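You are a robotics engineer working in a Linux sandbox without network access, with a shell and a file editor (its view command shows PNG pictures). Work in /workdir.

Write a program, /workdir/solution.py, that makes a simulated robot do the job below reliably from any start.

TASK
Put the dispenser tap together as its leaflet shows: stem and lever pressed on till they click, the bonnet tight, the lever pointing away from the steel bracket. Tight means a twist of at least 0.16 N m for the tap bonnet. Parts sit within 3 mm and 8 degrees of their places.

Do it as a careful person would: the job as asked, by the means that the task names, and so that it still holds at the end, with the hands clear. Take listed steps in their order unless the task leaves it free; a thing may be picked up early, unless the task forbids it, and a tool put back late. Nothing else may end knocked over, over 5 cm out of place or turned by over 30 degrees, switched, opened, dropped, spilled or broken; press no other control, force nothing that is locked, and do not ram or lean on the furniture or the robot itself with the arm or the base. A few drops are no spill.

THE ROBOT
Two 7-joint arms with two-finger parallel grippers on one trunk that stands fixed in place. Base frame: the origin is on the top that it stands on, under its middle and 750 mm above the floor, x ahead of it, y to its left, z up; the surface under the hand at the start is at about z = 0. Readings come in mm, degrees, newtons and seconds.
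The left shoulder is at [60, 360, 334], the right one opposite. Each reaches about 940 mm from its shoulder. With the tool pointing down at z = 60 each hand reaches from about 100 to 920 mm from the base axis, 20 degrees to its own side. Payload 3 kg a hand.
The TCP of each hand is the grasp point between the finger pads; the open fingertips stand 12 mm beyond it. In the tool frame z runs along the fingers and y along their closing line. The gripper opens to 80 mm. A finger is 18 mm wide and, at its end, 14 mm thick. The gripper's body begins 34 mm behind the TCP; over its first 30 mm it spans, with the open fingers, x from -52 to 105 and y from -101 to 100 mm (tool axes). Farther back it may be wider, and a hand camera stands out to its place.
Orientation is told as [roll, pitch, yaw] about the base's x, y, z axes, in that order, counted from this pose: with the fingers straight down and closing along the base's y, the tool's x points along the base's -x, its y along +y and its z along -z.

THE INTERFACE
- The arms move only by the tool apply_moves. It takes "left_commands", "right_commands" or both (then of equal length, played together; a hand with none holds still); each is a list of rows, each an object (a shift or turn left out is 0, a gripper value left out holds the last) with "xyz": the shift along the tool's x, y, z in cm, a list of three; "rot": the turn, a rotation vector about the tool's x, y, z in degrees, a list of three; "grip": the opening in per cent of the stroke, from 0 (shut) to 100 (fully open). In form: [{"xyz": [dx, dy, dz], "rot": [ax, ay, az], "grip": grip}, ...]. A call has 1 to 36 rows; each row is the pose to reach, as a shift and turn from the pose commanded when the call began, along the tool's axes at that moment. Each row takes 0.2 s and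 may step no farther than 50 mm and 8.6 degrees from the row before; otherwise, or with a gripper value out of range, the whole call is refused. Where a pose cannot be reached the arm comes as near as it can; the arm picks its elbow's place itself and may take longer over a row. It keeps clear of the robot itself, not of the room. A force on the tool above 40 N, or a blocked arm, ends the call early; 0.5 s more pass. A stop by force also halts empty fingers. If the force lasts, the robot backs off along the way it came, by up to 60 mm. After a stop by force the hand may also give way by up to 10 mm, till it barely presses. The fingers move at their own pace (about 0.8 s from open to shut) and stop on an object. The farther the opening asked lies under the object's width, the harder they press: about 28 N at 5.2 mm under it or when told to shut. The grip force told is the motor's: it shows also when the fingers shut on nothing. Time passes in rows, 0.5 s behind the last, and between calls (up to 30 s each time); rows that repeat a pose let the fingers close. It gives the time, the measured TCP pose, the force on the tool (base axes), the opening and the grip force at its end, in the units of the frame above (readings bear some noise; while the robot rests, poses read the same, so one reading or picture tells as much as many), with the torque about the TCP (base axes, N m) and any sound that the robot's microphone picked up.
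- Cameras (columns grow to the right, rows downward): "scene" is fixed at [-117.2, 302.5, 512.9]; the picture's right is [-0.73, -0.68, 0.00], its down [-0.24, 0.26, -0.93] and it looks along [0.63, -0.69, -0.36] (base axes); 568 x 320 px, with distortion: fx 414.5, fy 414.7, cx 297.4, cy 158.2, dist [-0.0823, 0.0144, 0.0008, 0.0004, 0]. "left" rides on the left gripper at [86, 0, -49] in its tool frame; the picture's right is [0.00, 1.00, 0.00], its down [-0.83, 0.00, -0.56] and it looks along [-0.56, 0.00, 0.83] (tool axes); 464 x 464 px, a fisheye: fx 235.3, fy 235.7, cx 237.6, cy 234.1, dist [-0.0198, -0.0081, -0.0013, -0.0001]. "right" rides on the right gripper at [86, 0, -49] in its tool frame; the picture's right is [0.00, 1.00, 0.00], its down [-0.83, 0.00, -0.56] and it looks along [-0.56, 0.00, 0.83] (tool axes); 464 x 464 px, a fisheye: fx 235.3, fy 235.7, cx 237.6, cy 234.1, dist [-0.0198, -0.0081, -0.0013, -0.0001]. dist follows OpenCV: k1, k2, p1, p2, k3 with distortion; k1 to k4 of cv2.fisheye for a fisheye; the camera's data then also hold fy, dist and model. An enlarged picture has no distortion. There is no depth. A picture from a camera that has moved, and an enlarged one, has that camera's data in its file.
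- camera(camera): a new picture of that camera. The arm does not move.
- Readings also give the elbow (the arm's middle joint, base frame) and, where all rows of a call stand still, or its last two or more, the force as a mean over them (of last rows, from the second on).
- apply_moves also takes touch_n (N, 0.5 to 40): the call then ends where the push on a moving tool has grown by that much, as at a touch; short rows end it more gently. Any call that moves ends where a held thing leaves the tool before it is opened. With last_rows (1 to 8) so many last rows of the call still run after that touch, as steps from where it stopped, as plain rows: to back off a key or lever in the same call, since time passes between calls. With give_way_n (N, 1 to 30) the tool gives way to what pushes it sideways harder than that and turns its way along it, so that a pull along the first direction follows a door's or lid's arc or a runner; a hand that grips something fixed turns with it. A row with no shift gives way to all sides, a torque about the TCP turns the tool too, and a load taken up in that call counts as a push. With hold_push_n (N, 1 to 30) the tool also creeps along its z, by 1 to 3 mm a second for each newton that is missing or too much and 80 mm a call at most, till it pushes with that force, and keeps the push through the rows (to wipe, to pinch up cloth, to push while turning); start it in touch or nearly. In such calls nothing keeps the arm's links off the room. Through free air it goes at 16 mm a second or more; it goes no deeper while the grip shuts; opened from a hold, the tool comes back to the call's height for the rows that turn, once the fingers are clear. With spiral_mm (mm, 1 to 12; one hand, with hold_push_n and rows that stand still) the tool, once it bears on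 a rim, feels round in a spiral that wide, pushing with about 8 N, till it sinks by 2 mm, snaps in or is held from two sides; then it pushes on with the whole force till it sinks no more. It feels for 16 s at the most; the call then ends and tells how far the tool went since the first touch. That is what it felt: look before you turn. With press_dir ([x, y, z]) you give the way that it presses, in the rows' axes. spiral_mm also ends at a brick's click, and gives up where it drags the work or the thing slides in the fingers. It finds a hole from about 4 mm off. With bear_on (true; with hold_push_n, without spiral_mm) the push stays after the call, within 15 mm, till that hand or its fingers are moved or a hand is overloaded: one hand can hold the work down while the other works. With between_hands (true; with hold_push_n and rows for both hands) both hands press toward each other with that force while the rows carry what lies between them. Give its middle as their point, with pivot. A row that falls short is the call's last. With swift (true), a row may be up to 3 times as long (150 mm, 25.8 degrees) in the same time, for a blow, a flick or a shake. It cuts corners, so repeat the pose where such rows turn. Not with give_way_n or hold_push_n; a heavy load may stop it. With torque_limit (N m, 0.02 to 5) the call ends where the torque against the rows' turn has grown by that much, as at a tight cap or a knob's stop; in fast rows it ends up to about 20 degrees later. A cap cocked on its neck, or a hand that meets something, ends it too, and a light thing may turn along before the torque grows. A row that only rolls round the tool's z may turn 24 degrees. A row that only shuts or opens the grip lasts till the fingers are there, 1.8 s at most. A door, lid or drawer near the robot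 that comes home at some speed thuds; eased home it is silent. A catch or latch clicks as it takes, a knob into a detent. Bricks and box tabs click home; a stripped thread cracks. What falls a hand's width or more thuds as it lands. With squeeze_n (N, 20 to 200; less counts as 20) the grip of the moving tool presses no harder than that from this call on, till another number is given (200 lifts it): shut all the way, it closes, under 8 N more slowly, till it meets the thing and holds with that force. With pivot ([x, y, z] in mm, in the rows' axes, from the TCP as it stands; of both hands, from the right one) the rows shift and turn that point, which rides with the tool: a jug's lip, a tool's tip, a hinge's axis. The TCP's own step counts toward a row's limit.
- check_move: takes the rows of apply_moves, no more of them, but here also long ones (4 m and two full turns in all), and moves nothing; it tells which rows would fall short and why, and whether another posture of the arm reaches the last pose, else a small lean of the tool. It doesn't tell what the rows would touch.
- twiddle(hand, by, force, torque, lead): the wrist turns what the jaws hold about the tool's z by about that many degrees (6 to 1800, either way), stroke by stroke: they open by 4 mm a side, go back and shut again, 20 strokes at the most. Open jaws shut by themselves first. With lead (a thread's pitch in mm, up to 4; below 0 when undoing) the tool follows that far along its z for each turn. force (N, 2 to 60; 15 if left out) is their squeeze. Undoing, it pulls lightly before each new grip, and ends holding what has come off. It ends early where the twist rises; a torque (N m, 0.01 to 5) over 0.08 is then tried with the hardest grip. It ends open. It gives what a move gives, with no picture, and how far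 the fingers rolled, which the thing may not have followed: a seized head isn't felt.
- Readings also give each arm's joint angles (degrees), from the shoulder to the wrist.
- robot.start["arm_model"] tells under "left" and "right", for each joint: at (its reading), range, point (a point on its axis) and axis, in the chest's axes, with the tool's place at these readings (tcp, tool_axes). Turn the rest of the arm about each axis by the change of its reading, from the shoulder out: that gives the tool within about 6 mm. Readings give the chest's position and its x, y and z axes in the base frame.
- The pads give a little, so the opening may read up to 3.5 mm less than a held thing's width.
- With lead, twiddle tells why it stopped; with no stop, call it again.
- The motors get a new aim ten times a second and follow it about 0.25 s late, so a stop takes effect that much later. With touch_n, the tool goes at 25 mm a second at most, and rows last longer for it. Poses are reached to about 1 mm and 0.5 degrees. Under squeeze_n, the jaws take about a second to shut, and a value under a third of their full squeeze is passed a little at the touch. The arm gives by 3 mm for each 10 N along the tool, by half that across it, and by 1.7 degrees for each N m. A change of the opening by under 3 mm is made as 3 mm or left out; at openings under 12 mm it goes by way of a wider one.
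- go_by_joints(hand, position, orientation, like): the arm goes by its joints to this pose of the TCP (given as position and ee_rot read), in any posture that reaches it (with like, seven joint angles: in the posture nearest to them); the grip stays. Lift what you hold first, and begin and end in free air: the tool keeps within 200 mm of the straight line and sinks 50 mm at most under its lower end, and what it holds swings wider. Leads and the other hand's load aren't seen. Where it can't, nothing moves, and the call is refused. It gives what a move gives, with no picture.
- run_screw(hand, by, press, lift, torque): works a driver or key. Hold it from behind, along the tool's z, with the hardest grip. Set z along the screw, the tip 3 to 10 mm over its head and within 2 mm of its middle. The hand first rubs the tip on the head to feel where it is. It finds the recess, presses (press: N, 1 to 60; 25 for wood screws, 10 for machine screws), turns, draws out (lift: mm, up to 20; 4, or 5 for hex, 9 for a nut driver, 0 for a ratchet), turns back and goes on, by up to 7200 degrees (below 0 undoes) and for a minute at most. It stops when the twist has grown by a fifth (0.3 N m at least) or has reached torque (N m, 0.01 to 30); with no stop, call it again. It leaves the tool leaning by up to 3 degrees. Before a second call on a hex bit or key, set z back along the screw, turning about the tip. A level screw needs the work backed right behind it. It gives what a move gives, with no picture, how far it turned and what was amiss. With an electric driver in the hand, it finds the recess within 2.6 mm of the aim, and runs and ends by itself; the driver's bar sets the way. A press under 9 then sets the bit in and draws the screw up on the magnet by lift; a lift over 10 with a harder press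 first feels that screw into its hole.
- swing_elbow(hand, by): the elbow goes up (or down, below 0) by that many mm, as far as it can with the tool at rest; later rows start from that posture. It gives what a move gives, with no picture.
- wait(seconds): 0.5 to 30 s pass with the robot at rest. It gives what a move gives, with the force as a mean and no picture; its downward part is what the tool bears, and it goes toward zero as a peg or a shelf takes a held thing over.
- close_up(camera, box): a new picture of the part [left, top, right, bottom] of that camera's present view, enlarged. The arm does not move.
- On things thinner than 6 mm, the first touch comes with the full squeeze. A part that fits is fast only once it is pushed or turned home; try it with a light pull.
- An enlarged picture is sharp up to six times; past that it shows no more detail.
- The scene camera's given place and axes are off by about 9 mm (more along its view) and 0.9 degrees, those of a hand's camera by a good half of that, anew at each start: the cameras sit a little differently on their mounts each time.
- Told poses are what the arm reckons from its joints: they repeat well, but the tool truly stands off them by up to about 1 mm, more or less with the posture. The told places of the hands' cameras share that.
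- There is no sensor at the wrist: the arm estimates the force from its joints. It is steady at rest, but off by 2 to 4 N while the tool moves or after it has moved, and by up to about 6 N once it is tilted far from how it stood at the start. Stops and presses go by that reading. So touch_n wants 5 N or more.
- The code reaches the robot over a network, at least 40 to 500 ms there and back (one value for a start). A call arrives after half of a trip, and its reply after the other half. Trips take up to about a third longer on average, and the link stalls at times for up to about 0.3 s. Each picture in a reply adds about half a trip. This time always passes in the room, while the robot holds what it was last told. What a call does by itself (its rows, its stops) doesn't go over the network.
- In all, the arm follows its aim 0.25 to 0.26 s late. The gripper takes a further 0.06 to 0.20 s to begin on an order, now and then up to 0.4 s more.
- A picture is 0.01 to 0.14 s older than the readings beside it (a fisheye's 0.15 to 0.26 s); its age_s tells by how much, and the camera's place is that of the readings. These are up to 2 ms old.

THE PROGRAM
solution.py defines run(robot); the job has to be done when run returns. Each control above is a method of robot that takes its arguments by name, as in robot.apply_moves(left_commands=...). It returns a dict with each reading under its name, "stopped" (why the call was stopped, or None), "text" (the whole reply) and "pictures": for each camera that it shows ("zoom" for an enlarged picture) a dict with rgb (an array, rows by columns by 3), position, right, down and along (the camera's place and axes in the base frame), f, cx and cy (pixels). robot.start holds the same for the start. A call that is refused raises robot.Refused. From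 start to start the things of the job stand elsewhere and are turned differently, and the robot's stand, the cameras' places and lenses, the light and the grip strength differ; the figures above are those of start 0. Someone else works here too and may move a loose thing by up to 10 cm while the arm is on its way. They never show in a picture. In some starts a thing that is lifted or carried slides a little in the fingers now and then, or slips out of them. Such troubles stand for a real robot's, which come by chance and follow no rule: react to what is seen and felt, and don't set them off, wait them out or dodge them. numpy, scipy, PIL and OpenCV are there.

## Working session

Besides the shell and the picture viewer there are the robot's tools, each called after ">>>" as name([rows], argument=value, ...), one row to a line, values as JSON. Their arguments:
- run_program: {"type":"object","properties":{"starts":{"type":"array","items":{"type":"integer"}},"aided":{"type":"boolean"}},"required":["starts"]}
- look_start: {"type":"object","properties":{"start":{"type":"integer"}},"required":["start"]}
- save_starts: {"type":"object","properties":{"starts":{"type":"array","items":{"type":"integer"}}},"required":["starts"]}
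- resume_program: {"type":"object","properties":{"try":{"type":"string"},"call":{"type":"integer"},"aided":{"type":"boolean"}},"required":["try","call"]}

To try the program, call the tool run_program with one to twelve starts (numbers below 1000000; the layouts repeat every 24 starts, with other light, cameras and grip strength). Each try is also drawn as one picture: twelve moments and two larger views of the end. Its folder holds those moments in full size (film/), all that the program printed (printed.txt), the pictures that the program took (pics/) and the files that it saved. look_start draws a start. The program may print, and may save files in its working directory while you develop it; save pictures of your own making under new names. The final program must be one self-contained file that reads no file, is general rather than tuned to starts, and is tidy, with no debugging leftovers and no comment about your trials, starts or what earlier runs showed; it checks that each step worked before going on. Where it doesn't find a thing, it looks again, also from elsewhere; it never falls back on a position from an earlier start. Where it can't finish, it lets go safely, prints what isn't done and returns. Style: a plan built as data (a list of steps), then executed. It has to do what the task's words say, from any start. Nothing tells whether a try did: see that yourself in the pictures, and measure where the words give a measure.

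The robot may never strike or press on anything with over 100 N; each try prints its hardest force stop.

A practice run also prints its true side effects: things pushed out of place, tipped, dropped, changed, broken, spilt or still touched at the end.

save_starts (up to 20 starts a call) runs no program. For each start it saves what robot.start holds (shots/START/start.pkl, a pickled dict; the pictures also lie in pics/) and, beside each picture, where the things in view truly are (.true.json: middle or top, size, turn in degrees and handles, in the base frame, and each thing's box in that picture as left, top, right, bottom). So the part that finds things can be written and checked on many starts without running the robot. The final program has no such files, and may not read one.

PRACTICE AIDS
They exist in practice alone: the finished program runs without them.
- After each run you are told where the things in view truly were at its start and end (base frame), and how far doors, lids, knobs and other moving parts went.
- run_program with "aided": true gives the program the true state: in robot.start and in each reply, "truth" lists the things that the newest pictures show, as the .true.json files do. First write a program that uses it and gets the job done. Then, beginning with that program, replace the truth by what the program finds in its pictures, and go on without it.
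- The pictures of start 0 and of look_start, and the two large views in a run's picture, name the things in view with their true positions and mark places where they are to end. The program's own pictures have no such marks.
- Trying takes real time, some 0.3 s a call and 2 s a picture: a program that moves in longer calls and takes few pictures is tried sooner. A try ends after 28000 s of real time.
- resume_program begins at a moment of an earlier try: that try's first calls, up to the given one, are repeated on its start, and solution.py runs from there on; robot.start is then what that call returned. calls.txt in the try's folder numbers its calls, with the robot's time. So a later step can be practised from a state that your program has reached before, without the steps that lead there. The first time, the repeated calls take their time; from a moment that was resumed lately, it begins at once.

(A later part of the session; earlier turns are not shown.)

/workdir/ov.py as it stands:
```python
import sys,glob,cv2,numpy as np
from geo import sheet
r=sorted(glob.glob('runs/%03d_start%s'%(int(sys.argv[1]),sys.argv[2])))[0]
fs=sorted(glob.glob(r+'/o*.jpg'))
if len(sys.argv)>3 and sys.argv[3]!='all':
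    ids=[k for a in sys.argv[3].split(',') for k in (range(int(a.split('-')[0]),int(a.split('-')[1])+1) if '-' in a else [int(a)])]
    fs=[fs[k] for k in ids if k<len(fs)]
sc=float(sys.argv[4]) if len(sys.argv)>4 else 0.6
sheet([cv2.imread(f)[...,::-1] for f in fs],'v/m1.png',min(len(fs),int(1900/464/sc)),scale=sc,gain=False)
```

```bash
cd /workdir && cat src/k_hand*
```

```text
# ---------------------------------------------------------------- looking, picking and placing

# Anything may lie on the table, so the hand travels above this.
CLUTTER = Solid([box((-400, 1400), (-1400, 900), (-200, 28))])
# Where to try for a hole that was missed: along the camera's line of sight, and across it.
HOPS = ((0, 0), (1.5, 0), (-1.5, 0), (3, 0), (-3, 0), (0.8, 1.4), (-0.8, -1.4), (0.8, -1.4), (-0.8, 1.4))
TOUCH, PRESS_HELD, PRESS_ON_TOP = 4.5, 24, 28
THREAD_PITCH, STROKE, TIGHT = 1.5, 120, 0.16


class Worker:
    """The right arm with its camera, its picture of the table and what it holds."""

    def __init__(self, robot):
        self.robot, self.arm, self.world = robot, Arm(robot), World()
        self.eye = Eye(robot, self.arm)
        self.part, self.grip, self.taken_upright, self.reach = None, None, None, None
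        self.spoilt, self.doubted, self.clicked, self.maybe_in_tap = [], [], set(), set()
        self.stations, self.tap_sightings, self.chance = itertools.cycle(STATIONS), 0, np.random.default_rng(0)

    # -- getting about

    def planner(self, part):
        return Planner(self.world, part, self.arm.joints, self.spoilt)

    def held(self):
        """The pose of the part in the hand."""
        return self.arm.tool @ inverse(self.grip.tool)

    def check_hold(self):
        part, grip = self.part, self.grip
        if part is None:
            return
        low, high = (3, 80) if grip.rough else (max(grip.width - 4.5 - (part.soft or 0), 3), grip.width + 2.5)
        if self.arm.squeeze < 1 or not low < self.arm.opening < high:
            self.part = None
            raise Failed(f"the {part.name} is not in the fingers")

    def rise(self):
        """Takes the hand back up the way that it came down."""
        reach, self.reach = self.reach, None
        for _ in range(0 if reach is None else 3):
            left = reach.hover - reach.height_of(self.arm.tool)
            if left > 4:
                self.arm.move(nudged(self.arm.tool, reach.way * left), 6)

    def travel(self, joints, opening=None):
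        """Takes the arm to a posture by a way that is clear, and plans anew if it strays from that."""
        self.rise()
        self.check_hold()
        arm = self.arm
        if opening is not None:
            arm.open(opening)
        load = np.zeros((0, 3)) if self.part is None else carry(inverse(self.grip.tool), self.part.skin)
        for _ in range(6):
            for posture in route(self.world.solids() + [CLUTTER], arm.joints, joints, arm.opening, load, self.chance):
                try:
                    arm.take_posture(posture)
                finally:
                    self.check_hold()
                if posture is joints:
                    return
                if abs(arm.joints - posture).max() > 15:
                    break
        raise Failed("the arm does not keep to its way")

    def come_over(self, reach):
        """Brings the hand to where the reach begins; a reach that it cannot get to stays spoilt."""
        if reach is None:
            raise Failed("the hand has no room to work there")
        self.spoilt.append(reach.goal)
        self.travel(reach.joints, reach.opening if self.part is None else None)
        self.arm.move(reach.above(reach.hover))
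        self.reach = reach
        self.spoilt.pop()

    def let_go(self):
        self.arm.open(max(self.reach.opening, self.arm.opening + 6))
        self.part = None
        self.rise()

    def park_left_hand(self):
        reply = self.robot.wait(seconds=0.5)
        way = tool_axes(*reply["left_ee_rot"])[2] * (LEFT_PARKING[2] - reply["left_position"][2]) / 10
        self.robot.apply_moves(left_commands=[{"xyz": (way * share).tolist()} for share in np.linspace(0.125, 1, 8)])
        reply = self.robot.go_by_joints(hand="left", position=list(LEFT_PARKING), orientation=[0, 0, 0])
        if np.linalg.norm(np.subtract(reply["left_position"], LEFT_PARKING)) > 30:
            raise Failed("the left hand did not get there")

    # -- looking

    def stand_at(self, station):
        found = postures(aimed(*station))
        found = found[(abs(found[:, 0]) < 90) & (abs(found[:, 2]) < 90)]
        joints = found[abs(link_frames(found)[:, 3, 1, 3] - SHOULDER[1] - 20).argmin()]
        self.travel(joints) if self.world.fixed else self.arm.take_posture(joints)

    def pictures_from(self, station):
        self.stand_at(station)
        return self.eye.wide(), [self.eye.patch(middle, TILE_HALF) for middle in TILES]

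    def pads_view(self):
        side = self.arm.opening / 2 + 10
        return self.eye.close(carry(self.arm.tool, box((-9, 9), (-side, side), (-6, 12))), 6)

    def first_survey(self):
        """Finds the tap and, with its help, the true seat of the camera; then all else."""
        def mapped():
            for view in pads + [view for wide, tiles in pictures for view in [wide, *tiles]]:
                view.set_mount(self.eye.mount)
            return [Station(*p) for p in pictures]

        pads, pictures = [], []
        for opening in (30, 80):
            self.arm.open(opening)
            pads.append(self.pads_view())
        for station in next(self.stations):
            pictures.append(self.pictures_from(station))
            pads.append(self.pads_view())
        if self.eye.place_by_pads(pads) < 0.35:
            raise Failed("the fingers do not show as they should")
        self.eye.mount, self.world.tap = calibrate(self.eye.mount, *self.world.find_tap(mapped()), pads)
        self.world.read(mapped())

    def seek(self, part):
        """Surveys the table anew, from one set of standpoints after another, till the part's place is known."""
        for _ in STATIONS:
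            if part not in self.world.places:
                self.rise()
                self.arm.open(80)
                self.world.read([Station(*self.pictures_from(station)) for station in next(self.stations)])
        if part not in self.world.places:
            self.maybe_in_tap.add(part)
            raise Failed(f"the {part.name} is not to be seen")

    def view_of(self, points, border, but):
        view = self.eye.close(points, border)
        view.blockers += self.world.blockers(but)
        return view

    def look_closely(self, part):
        """Corrects a lying part's pose by a close picture, unless it is hidden; forgets the pose if it is not there."""
        frame = self.world.places.pop(part)
        middle, points = carry(frame, part.middle), carry(frame, part.skin)
        view = self.view_of(points, 14, part)
        if view.shows(points).mean() > 0.4:
            found, support = locate_closely(part, view, frame, self.world.levels(middle))
            if support < 0.48:
                self.world.missed[part].append(middle)
                raise Failed(f"the {part.name} is not where it was")
            frame = part.unspun(found, frame)
        self.world.places[part] = frame

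    def look_at_held(self, lifted=True):
        """Measures how the part sits in the fingers; gives how far that is from what was thought, and the picture.

        If a lifted part cannot be made out, its grip counts as a rough one, so that it is laid down and taken anew.
        """
        part, tool, before = self.part, self.arm.tool, self.held()
        points = carry(before, part.skin)
        if np.linalg.norm(before[:2, 3] - self.world.tap[:2, 3]) < 15 and before[2, 3] < part.brink + 12:
            points = np.vstack([points, carry(self.world.tap, lathe((14, 55), (14, RIM)))])
        view = self.view_of(points, 10, part)
        frame, support = fit_held(part, view, before, self.grip, lifted)
        seen = support > part.sure - 0.15
        frame = frame if seen else before
        self.grip = self.grip.like(inverse(frame) @ tool)
        view.blockers = [view.blockers[0], (part.shape, frame)]
        if lifted and not seen and self.grip.firm and self.doubted.count(part) < 2:
            self.doubted.append(part)
            self.grip.firm, self.grip.rough = False, True
            return np.inf, view
        return abs(difference(before, frame) / (1, 1, 1, 2, 2, 2)).max(), view

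    def tap_in(self, view):
        """The tap's pose as this close picture has it; the mean of all such becomes the pose to go by."""
        world = self.world
        view.blockers += [(part.shape, frame) for part, frame in world.parts()]
        frame, support = fit(TAP, [view], world.tap, springs(1, 1, 0.3, 0.02, 0.02, 0.1), [2.5, 2, 1.3, 1, 0.7, 0.5])
        if support < 0.3:
            return world.tap
        self.tap_sightings += 1
        world.tap = shifted(world.tap, (frame - world.tap)[:3, 3] / (self.tap_sightings + 0.5))
        return frame

    def look_in_tap(self, part):
        """The part's height in the tap, or None if it is not seen to sit straight there from either of two sides."""
        world, tap, views = self.world, self.world.tap, []
        world.places.pop(part, None)
        self.maybe_in_tap.add(part)
        planner = Planner(world, part, self.arm.joints, [])
        for _ in range(2):
            world.seated[part] = part.landing
            try:
                self.come_over(planner.from_above(max(part.brink, part.landing + part.top) + 4, 50)[1])
                planner.spoilt += [spun(self.reach.goal, by) for by in range(-60, 61, 15)]
                view = self.eye.close(carry(tap, lathe((16, 55), (16, 100), (16 if part.round else 42, 100))), 6)
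                view.set_mount(inverse(view.tool) @ tap @ inverse(self.tap_in(view)) @ view.camera)
            finally:
                del world.seated[part]
            view.blockers[1:] = [(BORE, tap)] + [(other.shape, frame) for other, frame in world.parts()]
            views.append(view)
            frame = fit_in_tap(part, views, tap)
            if frame is not None:
                off = difference(part.unspun(spun(tap, 180), frame), frame)
                straight = max(abs(off[:2])) < 2.5 + part.play / 2 and max(abs(off[3:])) < 6
                if straight and off[2] < part.landing + 2 + part.play:
                    world.seated[part] = off[2]
                    return off[2]
        self.maybe_in_tap.discard(part)
        if frame is not None:
            world.places[part] = frame
        return None

    # -- handling the parts

    def pick_up(self, part):
        """Comes down on the part, following it by close pictures, grips it and lifts it."""
        arm, world = self.arm, self.world
        self.seek(part)
        plan = self.planner(part).best_pick(world.places[part])[1]
        if plan is None:
            del world.places[part]
            raise Failed(f"the hand has no room round the {part.name}")
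        planned, grip, reach = plan
        world.places[part], goal = planned, reach.goal
        self.come_over(reach)
        for lower in (False, True):
            if lower:
                arm.move(reach.above(22))
            self.look_closely(part)
            middle, change = carry(planned, part.middle), difference(planned, world.places[part])
            shift = carry(world.places[part], part.middle) - middle
            if np.linalg.norm(shift) > 4 or np.linalg.norm(change[3:]) > 9:
                return
            reach.goal = shifted(pivoted(goal, middle, turn(Z * change[5])), shift)
        frame = world.places.pop(part)
        self.clicked.discard(part)
        self.spoilt.append(reach.goal)
        if not arm.approach(reach.goal) and reach.height_of(arm.tool) > 2.5:
            raise Failed(f"a finger met something beside the {part.name}")
        arm.open(0 if part.soft is None else grip.width - part.soft)
        point, closing = carry(frame, grip.point), arm.tool[:3, 1]
        frame = pivoted(frame, point, swing((frame @ grip.tool)[:3, 1], closing))
        frame = shifted(frame, closing * ((arm.tool[:3, 3] - point) @ closing))
        self.part, self.grip, self.taken_upright = part, grip.like(inverse(frame) @ arm.tool), arm.tool[2, :3]
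        try:
            self.check_hold()
        except Failed:
            arm.open(reach.opening)
            raise
        self.look_at_held(lifted=False)
        self.rise()
        self.check_hold()
        self.spoilt.pop()

    def lay_down(self, plan):
        """Sets the held part down as planned or, with no plan, in a roomy place as it was taken."""
        part = self.part
        plan = plan or self.planner(part).putting_back(self.grip, self.taken_upright)[1]
        self.come_over(plan)
        self.look_at_held()
        self.arm.move(plan.above(22))
        lowest = carry(plan.goal @ inverse(self.grip.tool), part.skin)[:, 2].min()
        self.arm.approach(shifted(plan.goal, Z * max(0.5 - lowest, -1)))
        self.check_hold()
        self.world.places[part] = settled(part, self.held())
        self.let_go()

    def bring(self, part):
        """Brings the part over the tap in a grip that lets it go in, laying it down to grip it anew where need be."""
        for _ in range(12):
            if self.part is None:
                self.pick_up(part)
                continue
            planner = self.planner(part)
            cost, reach = planner.fitting(self.grip)
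            other_cost, other = NOTHING if cost < FAIR + REGRIP else planner.setting_down(self.grip)
            if reach is None or other_cost < cost:
                self.lay_down(other)
                continue
            self.come_over(reach)
            if self.look_at_held()[0] < 2:
                return
        raise Failed(f"no good grip on the {part.name} came about")

    def feel_in(self, part):
        """Lowers the held part into the tap, trying round about if it comes down beside its hole."""
        arm, world = self.arm, self.world

        def tool_for(height, place):
            return part.unspun(pose(place + height * Z, world.in_tap(0)[:3, :3]), self.held()) @ self.grip.tool

        lift = (self.reach.goal @ inverse(self.grip.tool))[2, 3] - part.landing
        lift = min(lift + 1.5, part.fall) if lift > 0.5 else 0
        for along, across in HOPS:
            arm.move(tool_for(part.brink + 14, world.tap[:3, 3]), 6)
            arm.move(tool_for(part.brink + 9, world.tap[:3, 3]))
            self.check_hold()
            moved, view = self.look_at_held()
            if moved > 4:
                raise Failed(f"the {part.name} has slid in the fingers")
            sight = unit((self.held()[:3, 3] - view.eye) * (1, 1, 0))
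            place = self.tap_in(view)[:3, 3] * (1, 1, 0) + along * sight + across * np.cross(Z, sight)
            arm.approach(tool_for(part.brink + 1.5, place), (0.6, 1))
            arm.sink(self.held()[2, 3] - part.landing - lift, TOUCH, 1.5)
            self.check_hold()
            if self.held()[2, 3] < part.entered:
                return
            arm.move(shifted(arm.tool, Z * (part.brink + 5 - self.held()[2, 3])), 4)
        raise Failed(f"the {part.name} does not go in")

    def press(self, part, force, depth):
        """Pushes down till the part clicks, and a little more; gives the push that was reached."""
        clicks = self.arm.clicks
        push = self.arm.sink(depth, force, 0.8)
        if self.arm.clicks > clicks:
            self.clicked.add(part)
            self.arm.move(shifted(self.arm.aim, -0.5 * Z))
        self.arm.relax()
        return push

    def put_in(self, part):
        if self.part is None and part in self.maybe_in_tap and self.look_in_tap(part) is not None:
            return
        self.bring(part)
        self.maybe_in_tap.add(part)
        clicks = self.arm.clicks
        self.feel_in(part)
        if self.arm.clicks > clicks:
            self.clicked.add(part)
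        elif part.clicks:
            self.press(part, PRESS_HELD, 6)
        else:
            self.arm.relax()
        if part.clicks and part not in self.clicked:
            self.look_at_held()
            if self.held()[2, 3] > part.landing + 3 or angle(self.held()[:3, 2], Z) > 7:
                raise Failed(f"the {part.name} does not go down into its place")
        self.let_go()
        if self.look_in_tap(part) is None:
            raise Failed(f"the {part.name} does not sit in the tap")

    def press_home(self, part):
        """Presses on top of the part with a fingertip, if it has not clicked in the grip."""
        if part in self.clicked:
            return
        if part not in self.world.seated:
            self.put_in(part)
            return self.press_home(part)
        top = part.landing + part.top
        reach = self.planner(part).from_above(top, 0, 7.5)[1]
        self.come_over(reach)
        self.arm.open(0)
        self.arm.approach(reach.above(4))
        push = self.press(part, PRESS_ON_TOP, 9)
        height = self.look_in_tap(part)
        if height is None or part not in self.clicked and (push < PRESS_ON_TOP or height > part.seat + 1):
            raise Failed(f"the {part.name} did not click")

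    def roll(self, degrees, lead, **options):
        """Rolls the hand about its axis, following a thread of that pitch; gives how far it got."""
        start = self.arm.tool
        goal = spun(shifted(self.arm.aim, -Z * lead * degrees / 360), degrees)
        self.arm.move(goal, turn_step=12 if lead else 20, **options)
        return -difference(start, self.arm.tool)[5]

    def twist(self, step):
        """Rolls on in small steps; gives the mean twist that the arm reads."""
        twists = []
        for _ in range(8):
            self.roll(step, 0)
            twists.append(self.arm.torque[2])
        return np.mean(twists[2:])

    def screw_down(self, part):
        """Turns the part, stroke by stroke, till twice in a row the fingers slip on it at a twist that counts as tight.

        What the arm reads with open fingers is taken off the twist.
        """
        arm, world = self.arm, self.world
        if part not in world.seated:
            self.put_in(part)
        height = world.seated[part]
        self.come_over(self.planner(part).turning(height + 3, 46, STROKE)[1])
        start = self.reach.goal
        arm.move(self.reach.above(20))
        if not arm.approach(start):
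            raise Failed(f"a finger met something beside the {part.name}")
        stiff, idle = 0, 0.0
        for _ in range(28):
            arm.open(0)
            if abs(arm.opening - 35.5) > 2.5:
                arm.open(self.reach.opening)
                raise Failed(f"the {part.name} is not in the fingers")
            began, turned, twist = arm.tool[:3, 3], 0, -np.inf
            while turned < STROKE - 30 and twist - idle < TIGHT:
                turned += max(self.roll(STROKE - 20 - turned, THREAD_PITCH, torque_limit=0.2), 5)
                if arm.stopped or height < part.seat + 0.5:
                    twist, turned = self.twist(3), turned + 24
            height = max(height - turned * THREAD_PITCH / 360, part.seat)
            start = pose((*(began + arm.tool[:3, 3])[:2] / 2, height + 15), start[:3, :3])
            arm.open(self.reach.opening)
            if twist > -np.inf:
                idle = self.twist(-3)
            stiff = stiff + 1 if twist - idle > TIGHT + 0.02 else 0
            if stiff == 2:
                height = self.look_in_tap(part)
                if height is None or height > part.seat + 1.1:
                    raise Failed(f"the {part.name} is stiff but not down")
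                return
            arm.move(start, turn_step=20)
        self.look_in_tap(part)
        raise Failed(f"the {part.name} does not get tight")

    def withdraw(self):
        """Lays down what is still held and takes the hand up and away."""
        if self.part is not None:
            self.lay_down(None)
        self.stand_at(STATIONS[0][0])
```

```bash
cd /workdir && python3 ov.py 41 134 13,14,15,16 && grep -n "" runs/041_start134/log.txt | sed -n '/STEP put the stem/,$p' | sed -n '115,200p' | cut -c1-190 | grep -v "^.* tap \[" | head -70
```

```text
218:#206 t294 ap 3  [ 338.  -222.9  114.2]  F [-1.1  1.9 -0.2] -0.21 op 5.7 28   
219:#207 t296 ap 2  [ 337.8 -222.9  108.8]  F [-3.2  0.8  2. ] -0.13 op 5.7 28   
220:  o23 held stem mid [ 337.5 -216.    98.8] tilt 0.2 az -122 yaw -89.7 sup 0.72 point [-2.5 -0.3  7. ] moved [-0. -0.  0.] [0.  0.  0.1] TRUE [338.0, -214.0, 93.0] tilt 2
222:#209 t298 ap 3 tou=7 [ 338.7 -221.4  104.7]  F [-0.6  1.7  3. ] 0.05 op 5.7 28   
223:#210 t299 ap 3 tou=7 [ 340.2 -221.4  102.2]  F [-1.6  2.6  1.8] -0.18 op 5.7 28   
224:#211 t300 ap 2  [ 340.3 -221.5  100.5]  F [-2.1  2.5  2.3] -0.2 op 5.7 28   
225:#212 t301 ap 2  [ 340.  -221.9   99.5]  F [-2.9  2.2  3.1] -0.19 op 5.7 28   
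226:#213 t302 ap 2  [ 339.7 -221.6   98.7]  F [-4.6 -0.8  7.4] -0.21 op 5.7 28   
227:SUNK push 5.6 held at [ 339.4 -214.6   69.1]
228:#214 t303 ap 3  [ 339.3 -222.   105.1]  F [-1.4  3.1  0.2] -0.13 op 5.7 28   
229:#215 t305 ap 3  [ 338.1 -222.6  113.7]  F [-0.6  2.3  1.1] -0.16 op 5.7 28   
230:#216 t306 ap 2  [ 338.  -222.5  109.3]  F [-0.1  2.7  2.7] -0.06 op 5.7 28   
231:  o24 held stem mid [ 337.7 -215.7   99.2] tilt 0.3 az 121 yaw -89.7 sup 0.74 point [-2.5 -0.3  6.9] moved [-0.   0.  -0.1] [-0.  -0.4  0. ] TRUE [338.0, -213.0, 94.0] tilt 3
233:#218 t308 ap 3 tou=7 [ 337.5 -222.9  105. ]  F [-0.3  1.9  1.3] -0.18 op 5.7 27   
234:#219 t309 ap 3 tou=7 [ 336.8 -222.1  101. ]  F [-1.2  0.8  1.2] -0.06 op 5.7 28   
235:#220 t310 ap 2  [ 336.7 -222.   100. ]  F [-1.9  0.7  1.7] -0.14 op 5.7 27   
236:#221 t311 ap 2  [ 337.1 -222.    98.7]  F [-1.1  0.5  2.3] -0.2 op 5.7 28   
237:#222 t312 ap 2  [ 337.3 -222.5   96.8]  F [0.7 0.6 2.3] -0.13 op 5.7 28   
238:#223 t314 ap 2  [ 337.4 -222.2   95.8]  F [ 1.8 -0.1  2.9] -0.02 op 5.7 27   
239:#224 t315 ap 2  [ 337.1 -222.6   93.4]  F [ 1.1 -0.4  3.5] -0.02 op 5.7 28   
240:#225 t316 ap 2  [ 337.1 -222.6   93. ]  F [ 1.  -0.6  6.1] -0.04 op 5.7 28   
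241:SUNK push 4.9 held at [ 336.8 -215.6   63.4]
242:#226 t318 ap 5  [ 336.3 -223.3  104.8]  F [-0.5  2.8 -0.8] -0.12 op 5.7 28   
243:While trying to put the stem into the seal cup: the stem does not go in
244:#227 t319 ap 4  [ 335.5 -223.6  119.9]  F [-0.5  1.4  0.8] -0.05 op 5.7 28   
245:#228 t321 go   [ 337.4 -205.9  118. ] [20,28,-27,155,83,103,-4] F [-1.3  2.   1.8] -0.23 op 5.7 28  dev 2  
246:#229 t323 go   [ 311.6 -224.2  144.6] [50,30,-59,162,84,113,2] F [-0.4  1.7  0.3] -0.07 op 5.7 28  dev 4  
247:#230 t325 go   [ 304.4 -211.1  222.5] [86,36,-95,168,86,127,8] F [-0.3 -0.1 -0.1] -0.11 op 5.7 28  dev 2  
248:#231 t327 go   [ 338.  -222.2  120.2] [56,51,-60,156,95,132,-2] F [-0.8  2.1  1.5] -0.14 op 5.7 28  dev 5  
249:#232 t328 ap 2  [ 338.1 -222.1  120.4]  F [-0.7  2.   1.5] -0.15 op 5.7 28   
250:  o25 held stem mid [ 337.9 -215.3  110.3] tilt 0.3 az -142 yaw -90.0 sup 0.67 point [-2.6 -0.2  6.8] moved [-0.1  0.  -0.1] [ 0.   0.3 -0.1] TRUE [338.0, -213.0, 105.0] tilt 3
251:FEEL_IN call 233
252:#234 t330 ap 2  [ 338.1 -222.5  113.9]  F [-1.3  1.4  1.2] -0.17 op 5.7 28   
253:#235 t331 ap 2  [ 338.3 -221.9  109.6]  F [-1.1  0.7  1.7] -0.13 op 5.7 28   
254:  o26 held stem mid [ 338.1 -215.1   99.4] tilt 0.5 az -137 yaw -90.1 sup 0.65 point [-2.6 -0.3  6.8] moved [-0. -0.  0.] [-0.   0.2 -0.1] TRUE [338.0, -213.0, 94.0] tilt 3
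256:#237 t333 ap 3 tou=7 [ 338.3 -222.   104.8]  F [-1.1  1.   1.7] -0.17 op 5.7 28   
257:#238 t334 ap 3 tou=7 [ 337.9 -221.   102.3]  F [-0.3  1.7  2.4] -0.03 op 5.7 28   
258:#239 t335 ap 2  [ 338.1 -221.   100.8]  F [-0.2  1.1  2.1] 0.05 op 5.7 28   
259:#240 t336 ap 2  [ 338.1 -221.1   98.8]  F [-0.8 -0.6  3.1] -0.11 op 5.7 28   
260:#241 t337 ap 2  [ 338.1 -221.6   97.8]  F [ 0.3 -0.1  1.3] 0.03 op 5.7 28   
261:#242 t338 ap 2  [ 338.4 -221.5   96.4]  F [ 0.5 -0.3  1.4] 0.2 op 5.7 28   
262:#243 t340 ap 2  [ 338.  -221.7   93.8]  F [-0.5 -1.2  1.2] -0.11 op 5.7 28   
263:#244 t341 ap 2  [ 338.2 -221.4   93.4]  F [-0.6 -3.9  4.5] -0.1 op 5.7 28   
264:#245 t342 ap 2  [ 338.4 -221.8   93.3]  F [-0.9 -2.1  8.3] -0.12 op 5.7 28   
265:SUNK push 5.9 held at [ 338.1 -214.9   63.6]
266:#246 t344 ap 5  [ 338.2 -222.   104.9]  F [-1.1  0.7  0.6] -0.22 op 5.7 28   
267:#247 t345 ap 3  [ 338.2 -222.2  114. ]  F [-0.5  2.1  0.6] -0.07 op 5.7 28   
268:#248 t346 ap 2  [ 338.4 -222.1  109.1]  F [-1.5  2.9  1.7] -0.18 op 5.7 28   
269:  o27 held stem mid [ 338.1 -215.5   98.8] tilt 0.6 az 79 yaw -90.0 sup 0.64 point [-2.7 -0.2  6.7] moved [-0.1  0.1 -0.1] [-0.  -0.6  0.1] TRUE [338.0, -213.0, 94.0] tilt 4
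271:#250 t348 ap 3 tou=7 [ 338.  -220.8  105.1]  F [-1.2  2.8  0.5] -0.13 op 5.7 28   
272:#251 t349 ap 3 tou=7 [ 338.6 -220.1  101.8]  F [-1.8  1.8  1.7] -0.32 op 5.7 28   
273:#252 t350 ap 2  [ 338.9 -220.   100.5]  F [-0.9  2.   3.8] -0.15 op 5.7 28   
274:#253 t352 ap 2  [ 339.1 -219.5  100. ]  F [-1.   2.1  8. ] -0.18 op 5.7 28   
275:SUNK push 6.3 held at [ 338.9 -212.6   70.3]
276:#254 t353 ap 3  [ 338.9 -219.3  105.3]  F [-0.8  1.6 -0.9] -0.07 op 5.7 27   
277:#255 t354 ap 3  [ 337.8 -222.   114.3]  F [-2.5  0.9 -0.5] -0.31 op 5.7 28   
278:#256 t355 ap 2  [ 338.1 -221.8  109.5]  F [-1.8  2.5  0.8] -0.22 op 5.7 28   
279:  o28 held stem mid [ 337.8 -215.    99.3] tilt 0.2 az -53 yaw -90.0 sup 0.64 point [-2.7 -0.3  6.7] moved [ 0. -0.  0.] [0. 0. 0.] TRUE [338.0, -213.0, 94.0] tilt 3
281:#258 t357 ap 3 tou=7 [ 338.7 -222.5  104.9]  F [-0.7  2.1  0.1] -0.14 op 5.7 28   
282:#259 t359 ap 3 tou=7 [ 337.2 -222.4  101.5]  F [-1.8  1.5  1.8] -0.21 op 5.7 28   
283:#260 t360 ap 2  [ 337.3 -222.5  100.3]  F [-1.5  1.8  1.7] -0.06 op 5.7 28   
284:#261 t361 ap 2  [ 337.2 -222.4   99.3]  F [-1.6  1.7  1.4] -0.02 op 5.7 28   
285:#262 t362 ap 2  [ 337.4 -222.4   97.7]  F [-0.2  1.5  1.7] 0.16 op 5.7 28   
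286:#263 t363 ap 2  [ 337.8 -222.7   96.1]  F [-1.7  1.7  0.7] -0.06 op 5.7 28   
287:#264 t364 ap 2  [ 337.8 -223.    94.1]  F [-1.   2.2  1.3] -0.05 op 5.7 28   
288:#265 t365 ap 2  [ 337.7 -223.    93.4]  F [-0.5  2.   3.1] -0.01 op 5.7 28   
289:#266 t366 ap 2  [ 337.9 -222.8   93. ]  F [-1.1  1.9  9.1] -0.08 op 5.7 28   
290:SUNK push 7.3 held at [ 337.8 -216.    63.3]
291:#267 t368 ap 5  [ 337.2 -223.2  105.2]  F [-1.1  1.4 -0.8] -0.17 op 5.7 27   
292:#268 t369 ap 3  [ 337.7 -221.5  114.5]  F [-1.1  1.1  0.9] -0.09 op 5.7 28   
```

```bash
cd /workdir && cat src/b_models.py && grep -n "def fit_held" -A48 src/i_survey.py
```

```text
# ---------------------------------------------------------------- the things of the job

def ring(radius, height, outward=1):
    """A hole's rim, drawn as a thin disc that stands just proud of the face around it."""
    return lathe((radius, height - 0.1 * outward), (radius, height + 0.05 * outward))


def paddle():
    a = np.radians(np.arange(0, 91, 15))
    outline = np.vstack([np.c_[34 + 5.9 * np.cos(a), s * (5 + 5.9 * np.sin(a))] for s in (1, -1)] + [(6, 7), (6, -7)])
    return np.array([(x, y, z) for x, y in outline for z in (13, 17.05)])


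def along_x(points, height):
    return points[:, ::-1] + Z * height


RIM = 70.6
# The tap's frame: origin on the table under the bore, x toward the bracket's upright.
TAP = Shape(lathe((8, 37.3), (14, 43), (14, RIM)), ring(11.9, RIM), lathe((5.4, 17.6), (6.4, 37.4), sides=24),
            box((42.1, 44.9), (-29.8, 29.8), (0, 66)), box((-24.8, 44.9), (-29.8, 29.8), (0, 2.4)),
            box((-11.7, 11.7), (-51.7, 51.7), (0, 2.39)), along_x(lathe((8, 5), (8, 42.1), sides=24), 50),
            along_x(lathe((13.9, 37), (13.9, 42.1)), 50),
            *[lathe((5, 2.4), (5, 3.3), sides=20) + y * Y for y in (-42, 42)], spacing=1.5)
TAP_BULK = (lathe((8, 17), (14, 43), (14, RIM), sides=16), box((42, 45), (-30, 30), (0, 66)),
            box((0, 42), (-8, 8), (42, 58)), box((37, 64), (-14, 14), (36, 64)), box((-25, 45), (-30, 30), (0, 2.5)),
            box((-12, 12), (-52, 52), (0, 2.5)), *[lathe((6, 0), (6, 5), sides=8) + y * Y for y in (-42, 42)])
NUT = Shape(along_x(lathe((15, 45), (15, 54), sides=16), 50), along_x(lathe((9, 54), (9, 64), sides=16), 50))
# What the body hides of a part that sits in its bore.
BORE = Shape(lathe((11.9, 37), (11.9, 65.5)))
BOARD_TOP = 14.0
PEGS = [lathe((4, BOARD_TOP), (4, 26), sides=16) + (x, y, 0) for x, y in ((51.4, -40), (32.5, -13.2), (50.8, 31.3))]
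BOARD = Shape(box((-82.5, 82.5), (-60, 60), (0, BOARD_TOP)), ring(10.3, BOARD_TOP) + (-54.9, 29.9, 0),
              ring(3.7, BOARD_TOP) + (0.3, 29.9, 0), *PEGS, spacing=2.5)
# The leaflet's frame: origin in the middle of its front foot, x toward its back.
LEAFLET = Shape(np.vstack([box((0, 192), (-210, 210), [0]), box([96], (-210, 210), [265])]), spacing=6)
LEAFLET_BULK = np.vstack([box((0, 192), (-210, 210), [0]), box((94, 98), (-210, 210), [265])])

# The kit next to this one, from the near right corner of its board: that board with its parts, its leaflet, the rest.
OTHER_KIT = (box((0, 178), (0, 600), (0, 140)), box((265, 600), (115, 600), (0, 280)),
             box((-40, 600), (230, 600), (0, 280)))


class Grip:
    """A way to hold a part: the point held and the tool's pose in the part's frame, the width held and a cost.

    give: how far short of that pose the fingers may stay. twists: how far askew they may close.
    firm: whether it can put the part in. In a rough one the part may sit anyhow: it only takes it to a roomier place.
    """

    def __init__(self, point, tool, width, cost=0.0, give=3, twists=(0,), firm=True, rough=False):
        self.point, self.tool, self.width, self.cost = np.array(point, float), tool, width, cost
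        self.give, self.twists, self.firm, self.rough = give, twists, firm and not rough, rough

    def like(self, tool):
        """The same grip as it has truly come about."""
        return Grip(self.point, tool, self.width, give=self.give, firm=self.firm, rough=self.rough)


def grip_at(point, closing, pitch, depth, width, cost, aside=0, **options):
    """A grip on a point that lies depth beyond the TCP and aside of it, the hand pitched about its closing line."""
    fingers = turn(pitch * closing) @ (-Z if abs(closing[2]) < 0.5 else X)
    axes = np.c_[np.cross(closing, fingers), closing, fingers]
    cost += abs(aside) / 2 + (pitch % 15 > 0)
    return Grip(point, pose(point - axes @ (aside, 0, depth), axes), width, cost, **options)


class Part:
    """A loose part. Its frame's z is its axis, pointing up when it sits in the tap.

    Heights of its origin in the tap: seat when it is home, landing where it first comes to rest, brink where it
    is about to enter, and entered once it is surely in. fall: how far above its landing it may be let go.
    rests: which way is up, in its own frame, as it lies on a table; handiest first.
    sure: the share of its edges that fits in a good sighting. sway: how far a picture may correct its slant.
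    soft: how far under its width the fingers close, if they are not to shut hard.
    play: how far off the axis it may sit. coils: edges that show only close up. As they fit nearly anyhow,
    an unusual pose must then fit by far better.
    """

    def __init__(self, name, solids, marks, heights, fall, rests, grips, sure, round_=True, sway=2.0, soft=None,
                 clicks=False, play=0.0, coils=()):
        self.name, self.fall, self.grips, self.sure, self.sway, self.play = name, fall, grips, sure, sway, play
        self.seat, self.landing, self.entered, self.brink = heights
        self.rests, self.round, self.soft, self.clicks = [unit(up) for up in rests], round_, soft, clicks
        self.shape, self.doubt = Shape(*solids, *marks, *coils, spacing=0.8, fine=len(coils)), 0.2 if coils else 0.08
        self.crisp = soft is None and not coils
        self.bulk = [cloud if len(cloud) % 40 else cloud[::2] for cloud in solids]
        self.skin = skin(2, *self.bulk)
        self.middle = (self.shape.points.min(0) + self.shape.points.max(0)) / 2
        self.top = self.shape.points[:, 2].max()
        self.radius = np.linalg.norm(self.shape.points - self.middle, axis=1).max()

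    def lying(self, axes, place):
        """Its pose with those axes, its middle over the place and its lowest point level with it."""
        x, y, _ = place - axes @ self.middle
        return pose((x, y, place[2] - (self.shape.points @ axes[2]).min()), axes)

    def resting(self, up, yaws, place):
        """Its poses at the place with that side up, as far as they differ."""
        yaws = yaws[:1] if self.round and abs(up[2]) > 0.99 else yaws
        return [self.lying(turn(yaw * Z) @ swing(up, Z), place) for yaw in yaws]

    def squeezed(self, axis, opening):
        """Its shape between the fingers, which close along that axis of its own."""
        if self.soft is None:
            return self.shape
        share = max(1 - opening / np.ptp(self.shape.points @ axis), 0)
        return Shape(*[c - share * np.outer((c - self.middle) @ axis, axis) for c in self.shape.clouds], spacing=0.8)

    def unspun(self, frame, like):
        """The same pose to this part, but turned about its axis as the other one is."""
        return pose(frame[:3, 3], swing(like[:3, 2], frame[:3, 2]) @ like[:3, :3]) if self.round else frame


def leaning(degrees):
    return turn(-degrees * Y) @ Z


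PITCHES = range(-175, 181, 5)
ASKEW = (0, -10, 10, -20, 20, -30, 30, -40, 40)


def pitch_cost(pitch):
    """Grips from above are best; from below, those that lean far, as they can turn the part over."""
    return abs(pitch) / 10 + max(abs(pitch) - 135, 0) / 3


def round_grips(height, depth, width, cost=0, give=5):
    return [grip_at(height * Z, Y, pitch, depth, width, cost + pitch_cost(pitch), aside, give=give)
            for pitch in PITCHES for aside in (0, -5, 5)]


def stem_grips():
    return [grip_at(height * Z, Y, pitch, 7.5, 7, cost + abs(abs(pitch) - 85) / 8, twists=ASKEW)
            for height, cost in ((27, 0), (31, 1.5), (36, 4)) for pitch in PITCHES]


def lever_grips():
    """By the hub, where the paddle leaves the pads ten degrees of play; or end to end, to roll it right side up."""
    places = [((0, 0, 10), heading(90 + by), 17.9, abs(by) / 6, dict(give=8, twists={0, by, 2 * by, 3 * by}))
              for by in (0, -10, 10)] + [((15.5, 0, 14), X, 48.9, 5, dict(give=5, firm=False))]
    return [grip_at(np.array(point), side * closing, pitch, 6, width, cost + pitch_cost(pitch), aside, **options)
            for point, closing, width, cost, options in places
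            for side in (1, -1) for pitch in PITCHES for aside in (0, -5, 5) if abs(pitch) < 110 or closing is X]


CUP = Part("seal cup", [lathe((5.8, 0), (9.9, 5.8), (9.9, 20))], [ring(4.8, 20)],
           heights=(46, 46, 67.5, RIM), fall=20, rests=[Z, X, -Z],
           grips=round_grips(17, 7, 19.8, give=3) + round_grips(9, 7, 19.8, 2), sure=0.65, sway=1, soft=5)
STEM = Part("stem", [lathe((2.55, 0), (3.5, 1.22), (3.5, 8.8), sides=24), lathe((7.48, 8.83), (7.48, 10.9)),
                     lathe((3.5, 10.93), (3.5, 37.8), (2.55, 39.04), sides=24)], [],
            heights=(57.2, 58, 62, RIM), fall=0, rests=[leaning(98.4)],
            grips=stem_grips(), sure=0.52, clicks=True)
SPRING = Part("spring", [lathe((6, 0), (6.5, 0.7), (6.5, 11.4))], [ring(5.35, 11.4), ring(5.35, 0, -1)],
              heights=(68, 68, 90, 96), fall=12, rests=[Z, X],
              grips=round_grips(7.5, 7, 13.6), sure=0.55, sway=0.2, play=1.6,
              coils=[lathe((6.4, z - 0.1), (6.55, z), (6.4, z + 0.1)) for z in (3, 5.7, 8.4)])
BONNET = Part("bonnet", [lathe((18, 0), (18, 13.1), (11.5, 20.8))], [ring(3.9, 20.8), ring(14.3, 0, -1)],
              heights=(63.3, 67.8, 73, 96), fall=3, rests=[Z, X, -Z],
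              grips=round_grips(8, 5, 36), sure=0.6)
LEVER = Part("lever", [lathe((8.95, 0), (8.95, 17.1), (8, 18.1)), paddle()], [ring(4, 0, -1)],
             heights=(84.2, 85.3, 90, 96), fall=2, rests=[leaning(22), Y, -Y, -Z],
             grips=lever_grips(), sure=0.6, round_=False, clicks=True)
PARTS = (CUP, STEM, SPRING, BONNET, LEVER)
243:def fit_held(part, view, guess, grip, lifted):
244-    """The pose of a part between the fingers, and how well it fits.
245-
246-    One picture tells little of distance. So, if it has moved at all, a lifted part is taken to have slid downward,
247-    and one that was just gripped along the table or upward; either may have swivelled. Other distances are tried last.
248-    """
249-    closing = view.tool[:3, 1]
250-    point, down = carry(guess, grip.point), unit(closing * closing[2] - Z)
251-    sight, shape = unit(point - view.eye), part.squeezed(closing @ guess[:3, :3], view.opening)
252-
253-    def attempt(start, way):
254-        swivel = np.linalg.norm(difference(guess, start)[3:])
255-        moved = np.linalg.norm(carry(start, grip.point) - point) + swivel / 3
256-        outer = np.kron(np.eye(2), np.c_[np.cross(closing, way), closing, way])
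257-        stiffness = outer @ springs(0.5 + moved / 4, 1, 3, part.sway, part.sway, part.sway) @ outer.T
258-        stiffness[:3, :3] += np.outer(sight, sight) / (0.35 + moved / 4) ** 2
259-        frame, support = fit(shape, [view], start, stiffness, [2, 1.3, 1, 0.7, 0.5, 0.5], grip.point)
260-        doubt = 0.03 * (moved > 0.1) + moved / 100 + 0.012 * (swivel > 1) / part.sway
261-        return part.unspun(frame, guess), support - doubt
262-
263-    ways = [down] if lifted else [down, np.cross(closing, down)]
264-    swivels = [turn(by * closing) for by in range(-36, 37, 3) if lifted or abs(by) < 10]
265-    swivels += [turn(by * (guess[:3, 2] if lifted else Z)) for by in range(-24, 25, 4) if not part.round]
266-    swivelled, starts = [pivoted(guess, point, axes) for axes in swivels], [(guess, np.cross(closing, sight))]
267-    for way, (frames, keep) in itertools.product(ways, (([guess], 1), (swivelled, 4))):
268-        slides = np.outer(np.arange(-8, 12, 0.5), way)
269-        starts += [(start, way) for start in search(shape, [view], frames, slides, 0.6, keep)]
270-    best = max(itertools.starmap(attempt, starts), key=last)
271-    if best[1] < part.sure + 0.1 and part.crisp:
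272-        best = max([best] + [attempt(shifted(best[0], by * sight), down) for by in (-6, -4, -2, 2, 4, 6)], key=last)
273-    return best
274-
275-
276-def redness(view, points):
277-    """How much redder the points show than the picture as a whole."""
278-    colours = np.log(view.rgb.astype(np.float32) + 8)
279-    red = colours[..., 0] - colours[..., 1]
280-    return np.median(sample(red, view.project(points[view.shows(points)])[None])) - np.median(red)
281-
282-
283-def fit_in_tap(part, views, tap):
284-    """The pose of a part that should sit in the tap, or None if it does not show there.
285-
286-    The cup's edges are dim in the bore, so it is known by its colour.
287-    """
288-    if part is CUP and redness(views[-1], carry(shifted(tap, CUP.seat * Z), lathe((6.5, 20), (8.5, 20)))) < 0.25:
289-        return None
290-    heights = np.arange(part.seat - 1, part.landing + 1.1, 0.5)
291-    guess, = search(part.shape, views, [spun(tap, 180)], grid(part.play, 0.8, heights), 0.7, 1)
```

View /workdir/v/m1.png

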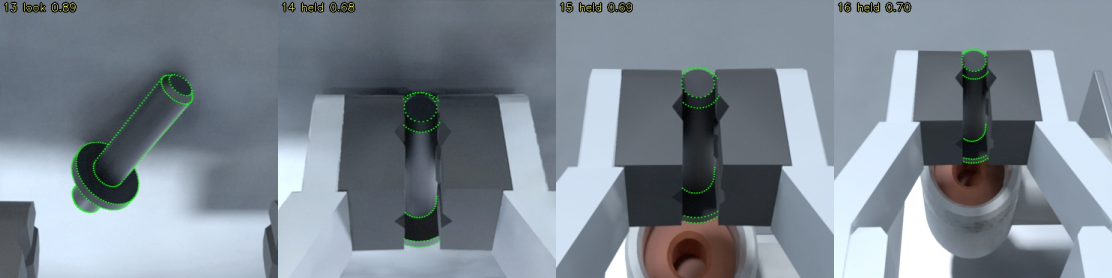

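```bash
cd /workdir && sed -n '/STEP put the stem/,$p' runs/041_start134/log.txt | head -32 | cut -c1-200; grep -n "While\|PICK\|LAY\|STEP\|SETD" runs/041_start134/log.txt | cut -c1-200
```

```text
STEP put the stem into the seal cup call 109 cpu 54
PICK stem cost 11 point [ 0.  0. 27.] w 7  pitch 90 lean 8 goal [ 261.5 -431.7   14.2] open 39.5 q [-22.  17.  17. 155. 150. -19.  -2.] 9s
#110 t175 ap 2  [ 339.7 -211.6  107.7]  F [-0.7  1.2  0.3] 0.12 op 40.0 0   
#111 t177 go   [ 323.4 -239.   134.8] [-73,17,100,154,151,-19,-9] F [-0.7  1.4 -0.1] 0.02 op 40.0 0  dev 2  
#112 t179 go   [ 300.3 -328.9   81. ] [-50,17,62,155,148,-19,-2] F [1.  1.2 0.2] 0.0 op 40.0 0  dev 5  
#113 t181 go   [ 260.7 -432.    56.8] [-25,17,20,155,147,-19,1] F [ 0.3 -0.2 -1.1] -0.06 op 40.0 0  dev 3  
#114 t182 ap 2  [ 261.2 -431.9   57.1]  F [ 0.7 -0.3 -1.6] 0.0 op 40.0 0   
  o12 look stem mid [ 252.6 -431.8    6.1] tilt 98.4 az -5 yaw -4.5 sup 0.84 TRUE [252.0, -431.0, 6.0] tilt 98
#116 t184 ap 4  [ 260.9 -431.7   36.2]  F [0.1 0.2 1.3] 0.13 op 40.0 0   
  o13 look stem mid [ 252.2 -431.4    6.1] tilt 98.3 az -5 yaw -4.5 sup 0.89 TRUE [252.0, -431.0, 6.0] tilt 98
#118 t187 ap 5 tou=7 [ 260.9 -431.9   24.9]  F [-0.6  0.4  0.2] 0.08 op 40.0 0   
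#119 t188 ap 4 tou=7 [ 260.6 -432.2   18.6]  F [-0.8 -0.3  0.4] 0.05 op 40.0 0   
#120 t189 ap 3 tou=7 [ 260.6 -431.4   15. ]  F [ 0.1 -0.1  1.3] 0.0 op 40.0 0   
#121 t191 ap 2  [ 260.6 -431.4   15. ]  F [ 0.2 -0.1  1.4] -0.02 op 5.7 28   
  o14 held stem mid [ 250.9 -436.     9.3] tilt 97.1 az 26 yaw 25.8 sup 0.68 point [-2.3 -0.1  7. ] moved [-2.6 -0.1 -3. ] [ 0.   1.2 -0.3] TRUE [245.0, -439.0, 7.0] tilt 99
#123 t195 ap 9  [ 260.4 -431.7   57.5]  F [ 0.2 -1.  -1.7] -0.05 op 5.7 28   
REFUSED go_by_joints it found no way there; nothing moved [ -5.2  -8.1   6.9 161.7 120.4  25.6  16.8]
#124 t197 go   [ 369.4 -417.8   81.8] [-20,5,19,158,133,3,10] F [0.  1.6 0. ] -0.02 op 5.7 28  dev 5  
#125 t198 go   [ 445.7 -343.   151.3] [-6,-8,8,162,120,26,17] F [-1.1  1.7 -0.6] -0.1 op 5.7 28  dev 1  
#126 t200 go   [ 375.3 -145.6  341.9] [15,-33,-8,168,94,70,31] F [ 0.6  2.4 -0.1] -0.02 op 5.7 28  dev 0  
#127 t202 go   [ 379.8 -175.4  227.8] [13,-5,-15,162,86,83,16] F [-1.   2.7  1.8] -0.04 op 5.7 28  dev 2  
#128 t204 go   [ 338.4 -221.9  119.8] [6,24,-18,156,79,96,0] F [-1.7  2.2  1.4] -0.18 op 5.7 28  dev 1  
#129 t205 ap 2  [ 338.5 -221.8  120. ]  F [-1.7  2.2  1.5] -0.17 op 5.7 28   
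  o15 held stem mid [ 338.3 -214.8  110.1] tilt 0.5 az -109 yaw -89.8 sup 0.69 point [-2.3 -0.2  6.9] moved [-0.1 -0.1 -0.1] [ 0.   0.3 -0.1] TRUE [339.0, -213.0, 105.0] tilt 2
FEEL_IN call 130
#131 t207 ap 2  [ 338.4 -221.9  114.7]  F [-0.1  2.7  1.6] -0.01 op 5.5 28   
#132 t208 ap 2  [ 338.3 -222.   109.3]  F [-0.1  2.3  1.9] 0.1 op 5.5 28   
  o16 held stem mid [ 338.  -215.1   99.3] tilt 0.2 az -27 yaw -89.8 sup 0.70 point [-2.4 -0.3  6.9] moved [-0.  -0.1 -0. ] [-0. -0. -0.] TRUE [338.0, -213.0, 94.0] tilt 2
  tap [ 338.  -214.9    0.2] by [-0.5 -0.2  0.1] sight [ 0.   0.4 -0.9]
#134 t210 ap 3 tou=7 [ 338.5 -222.1  104.8]  F [-1.4  1.7  2.1] -0.15 op 5.5 27   
#135 t211 ap 3 tou=7 [ 338.2 -221.5  101.9]  F [-1.3  1.5  1.8] -0.23 op 5.5 28   
#136 t212 ap 2  [ 338.  -221.4  100. ]  F [-1.4  1.7  1.5] -0.25 op 5.5 28   
1:STEP move the left hand out of the way call 0 cpu 1
5:STEP find the tap and its parts call 3 cpu 1
17:STEP put the seal cup into the body call 34 cpu 15
18:PICK seal cup cost 10 point [ 0.  0. 17.] w 19.8  pitch 45 lean 45 goal [ 373.4 -502.8   22.7] open 29.8 q [ 40.  16. -48. 158. -73.  35. -21.] 11s
43:LAY_DOWN call 58
44:While trying to put the seal cup into the body: there is no clear way for the arm
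45:LAY_DOWN call 58
62:PICK seal cup cost 6 point [ 0.  0. 17.] w 19.8  pitch 5 lean 5 goal [ 219.9 -110.3   24. ] open 29.8 q [ 25.  18.  39. 148. 147. -16.   4.] 8s
104:STEP put the stem into the seal cup call 109 cpu 54
105:PICK stem cost 11 point [ 0.  0. 27.] w 7  pitch 90 lean 8 goal [ 261.5 -431.7   14.2] open 39.5 q [-22.  17.  17. 155. 150. -19.  -2.] 9s
243:While trying to put the stem into the seal cup: the stem does not go in
372:While trying to put the stem into the seal cup: the stem does not go in
504:While trying to put the stem into the seal cup: the stem does not go in
636:While trying to put the stem into the seal cup: the stem does not go in
794:STEP press the stem till it clicks call 693 cpu 83
795:STEP put the spring over the stem call 693 cpu 83
796:PICK spring cost 6 point [0.  0.  7.5] w 13.6  pitch 5 lean 5 goal [ 263.9 -252.    14.5] open 23.6 q [   0.   19.   36.  153.  150.  -19. -139.] 3s
853:STEP put the bonnet on the body call 744 cpu 90
854:PICK bonnet cost 6 point [0. 0. 8.] w 36  pitch 15 lean 15 goal [ 243.8 -338.9   14.5] open 46.0 q [   9.   19.   18.  157.  147.  -22. -173.] 1s
916:STEP screw the bonnet tight call 800 cpu 96
1121:STEP put the lever on the stem, pointing away from the bracket call 988 cpu 97
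1122:PICK lever cost 23 point [ 0.  0. 10.] w 17.9  pitch 15 lean 37 goal [ 442.8 -476.2   21.8] open 66.1 q [ 70.  47. -69. 160. -39. -10. -65.] 2s
1181:STEP press the lever till it clicks call 1039 cpu 102
1182:STEP take the hand away call 1039 cpu 102
```

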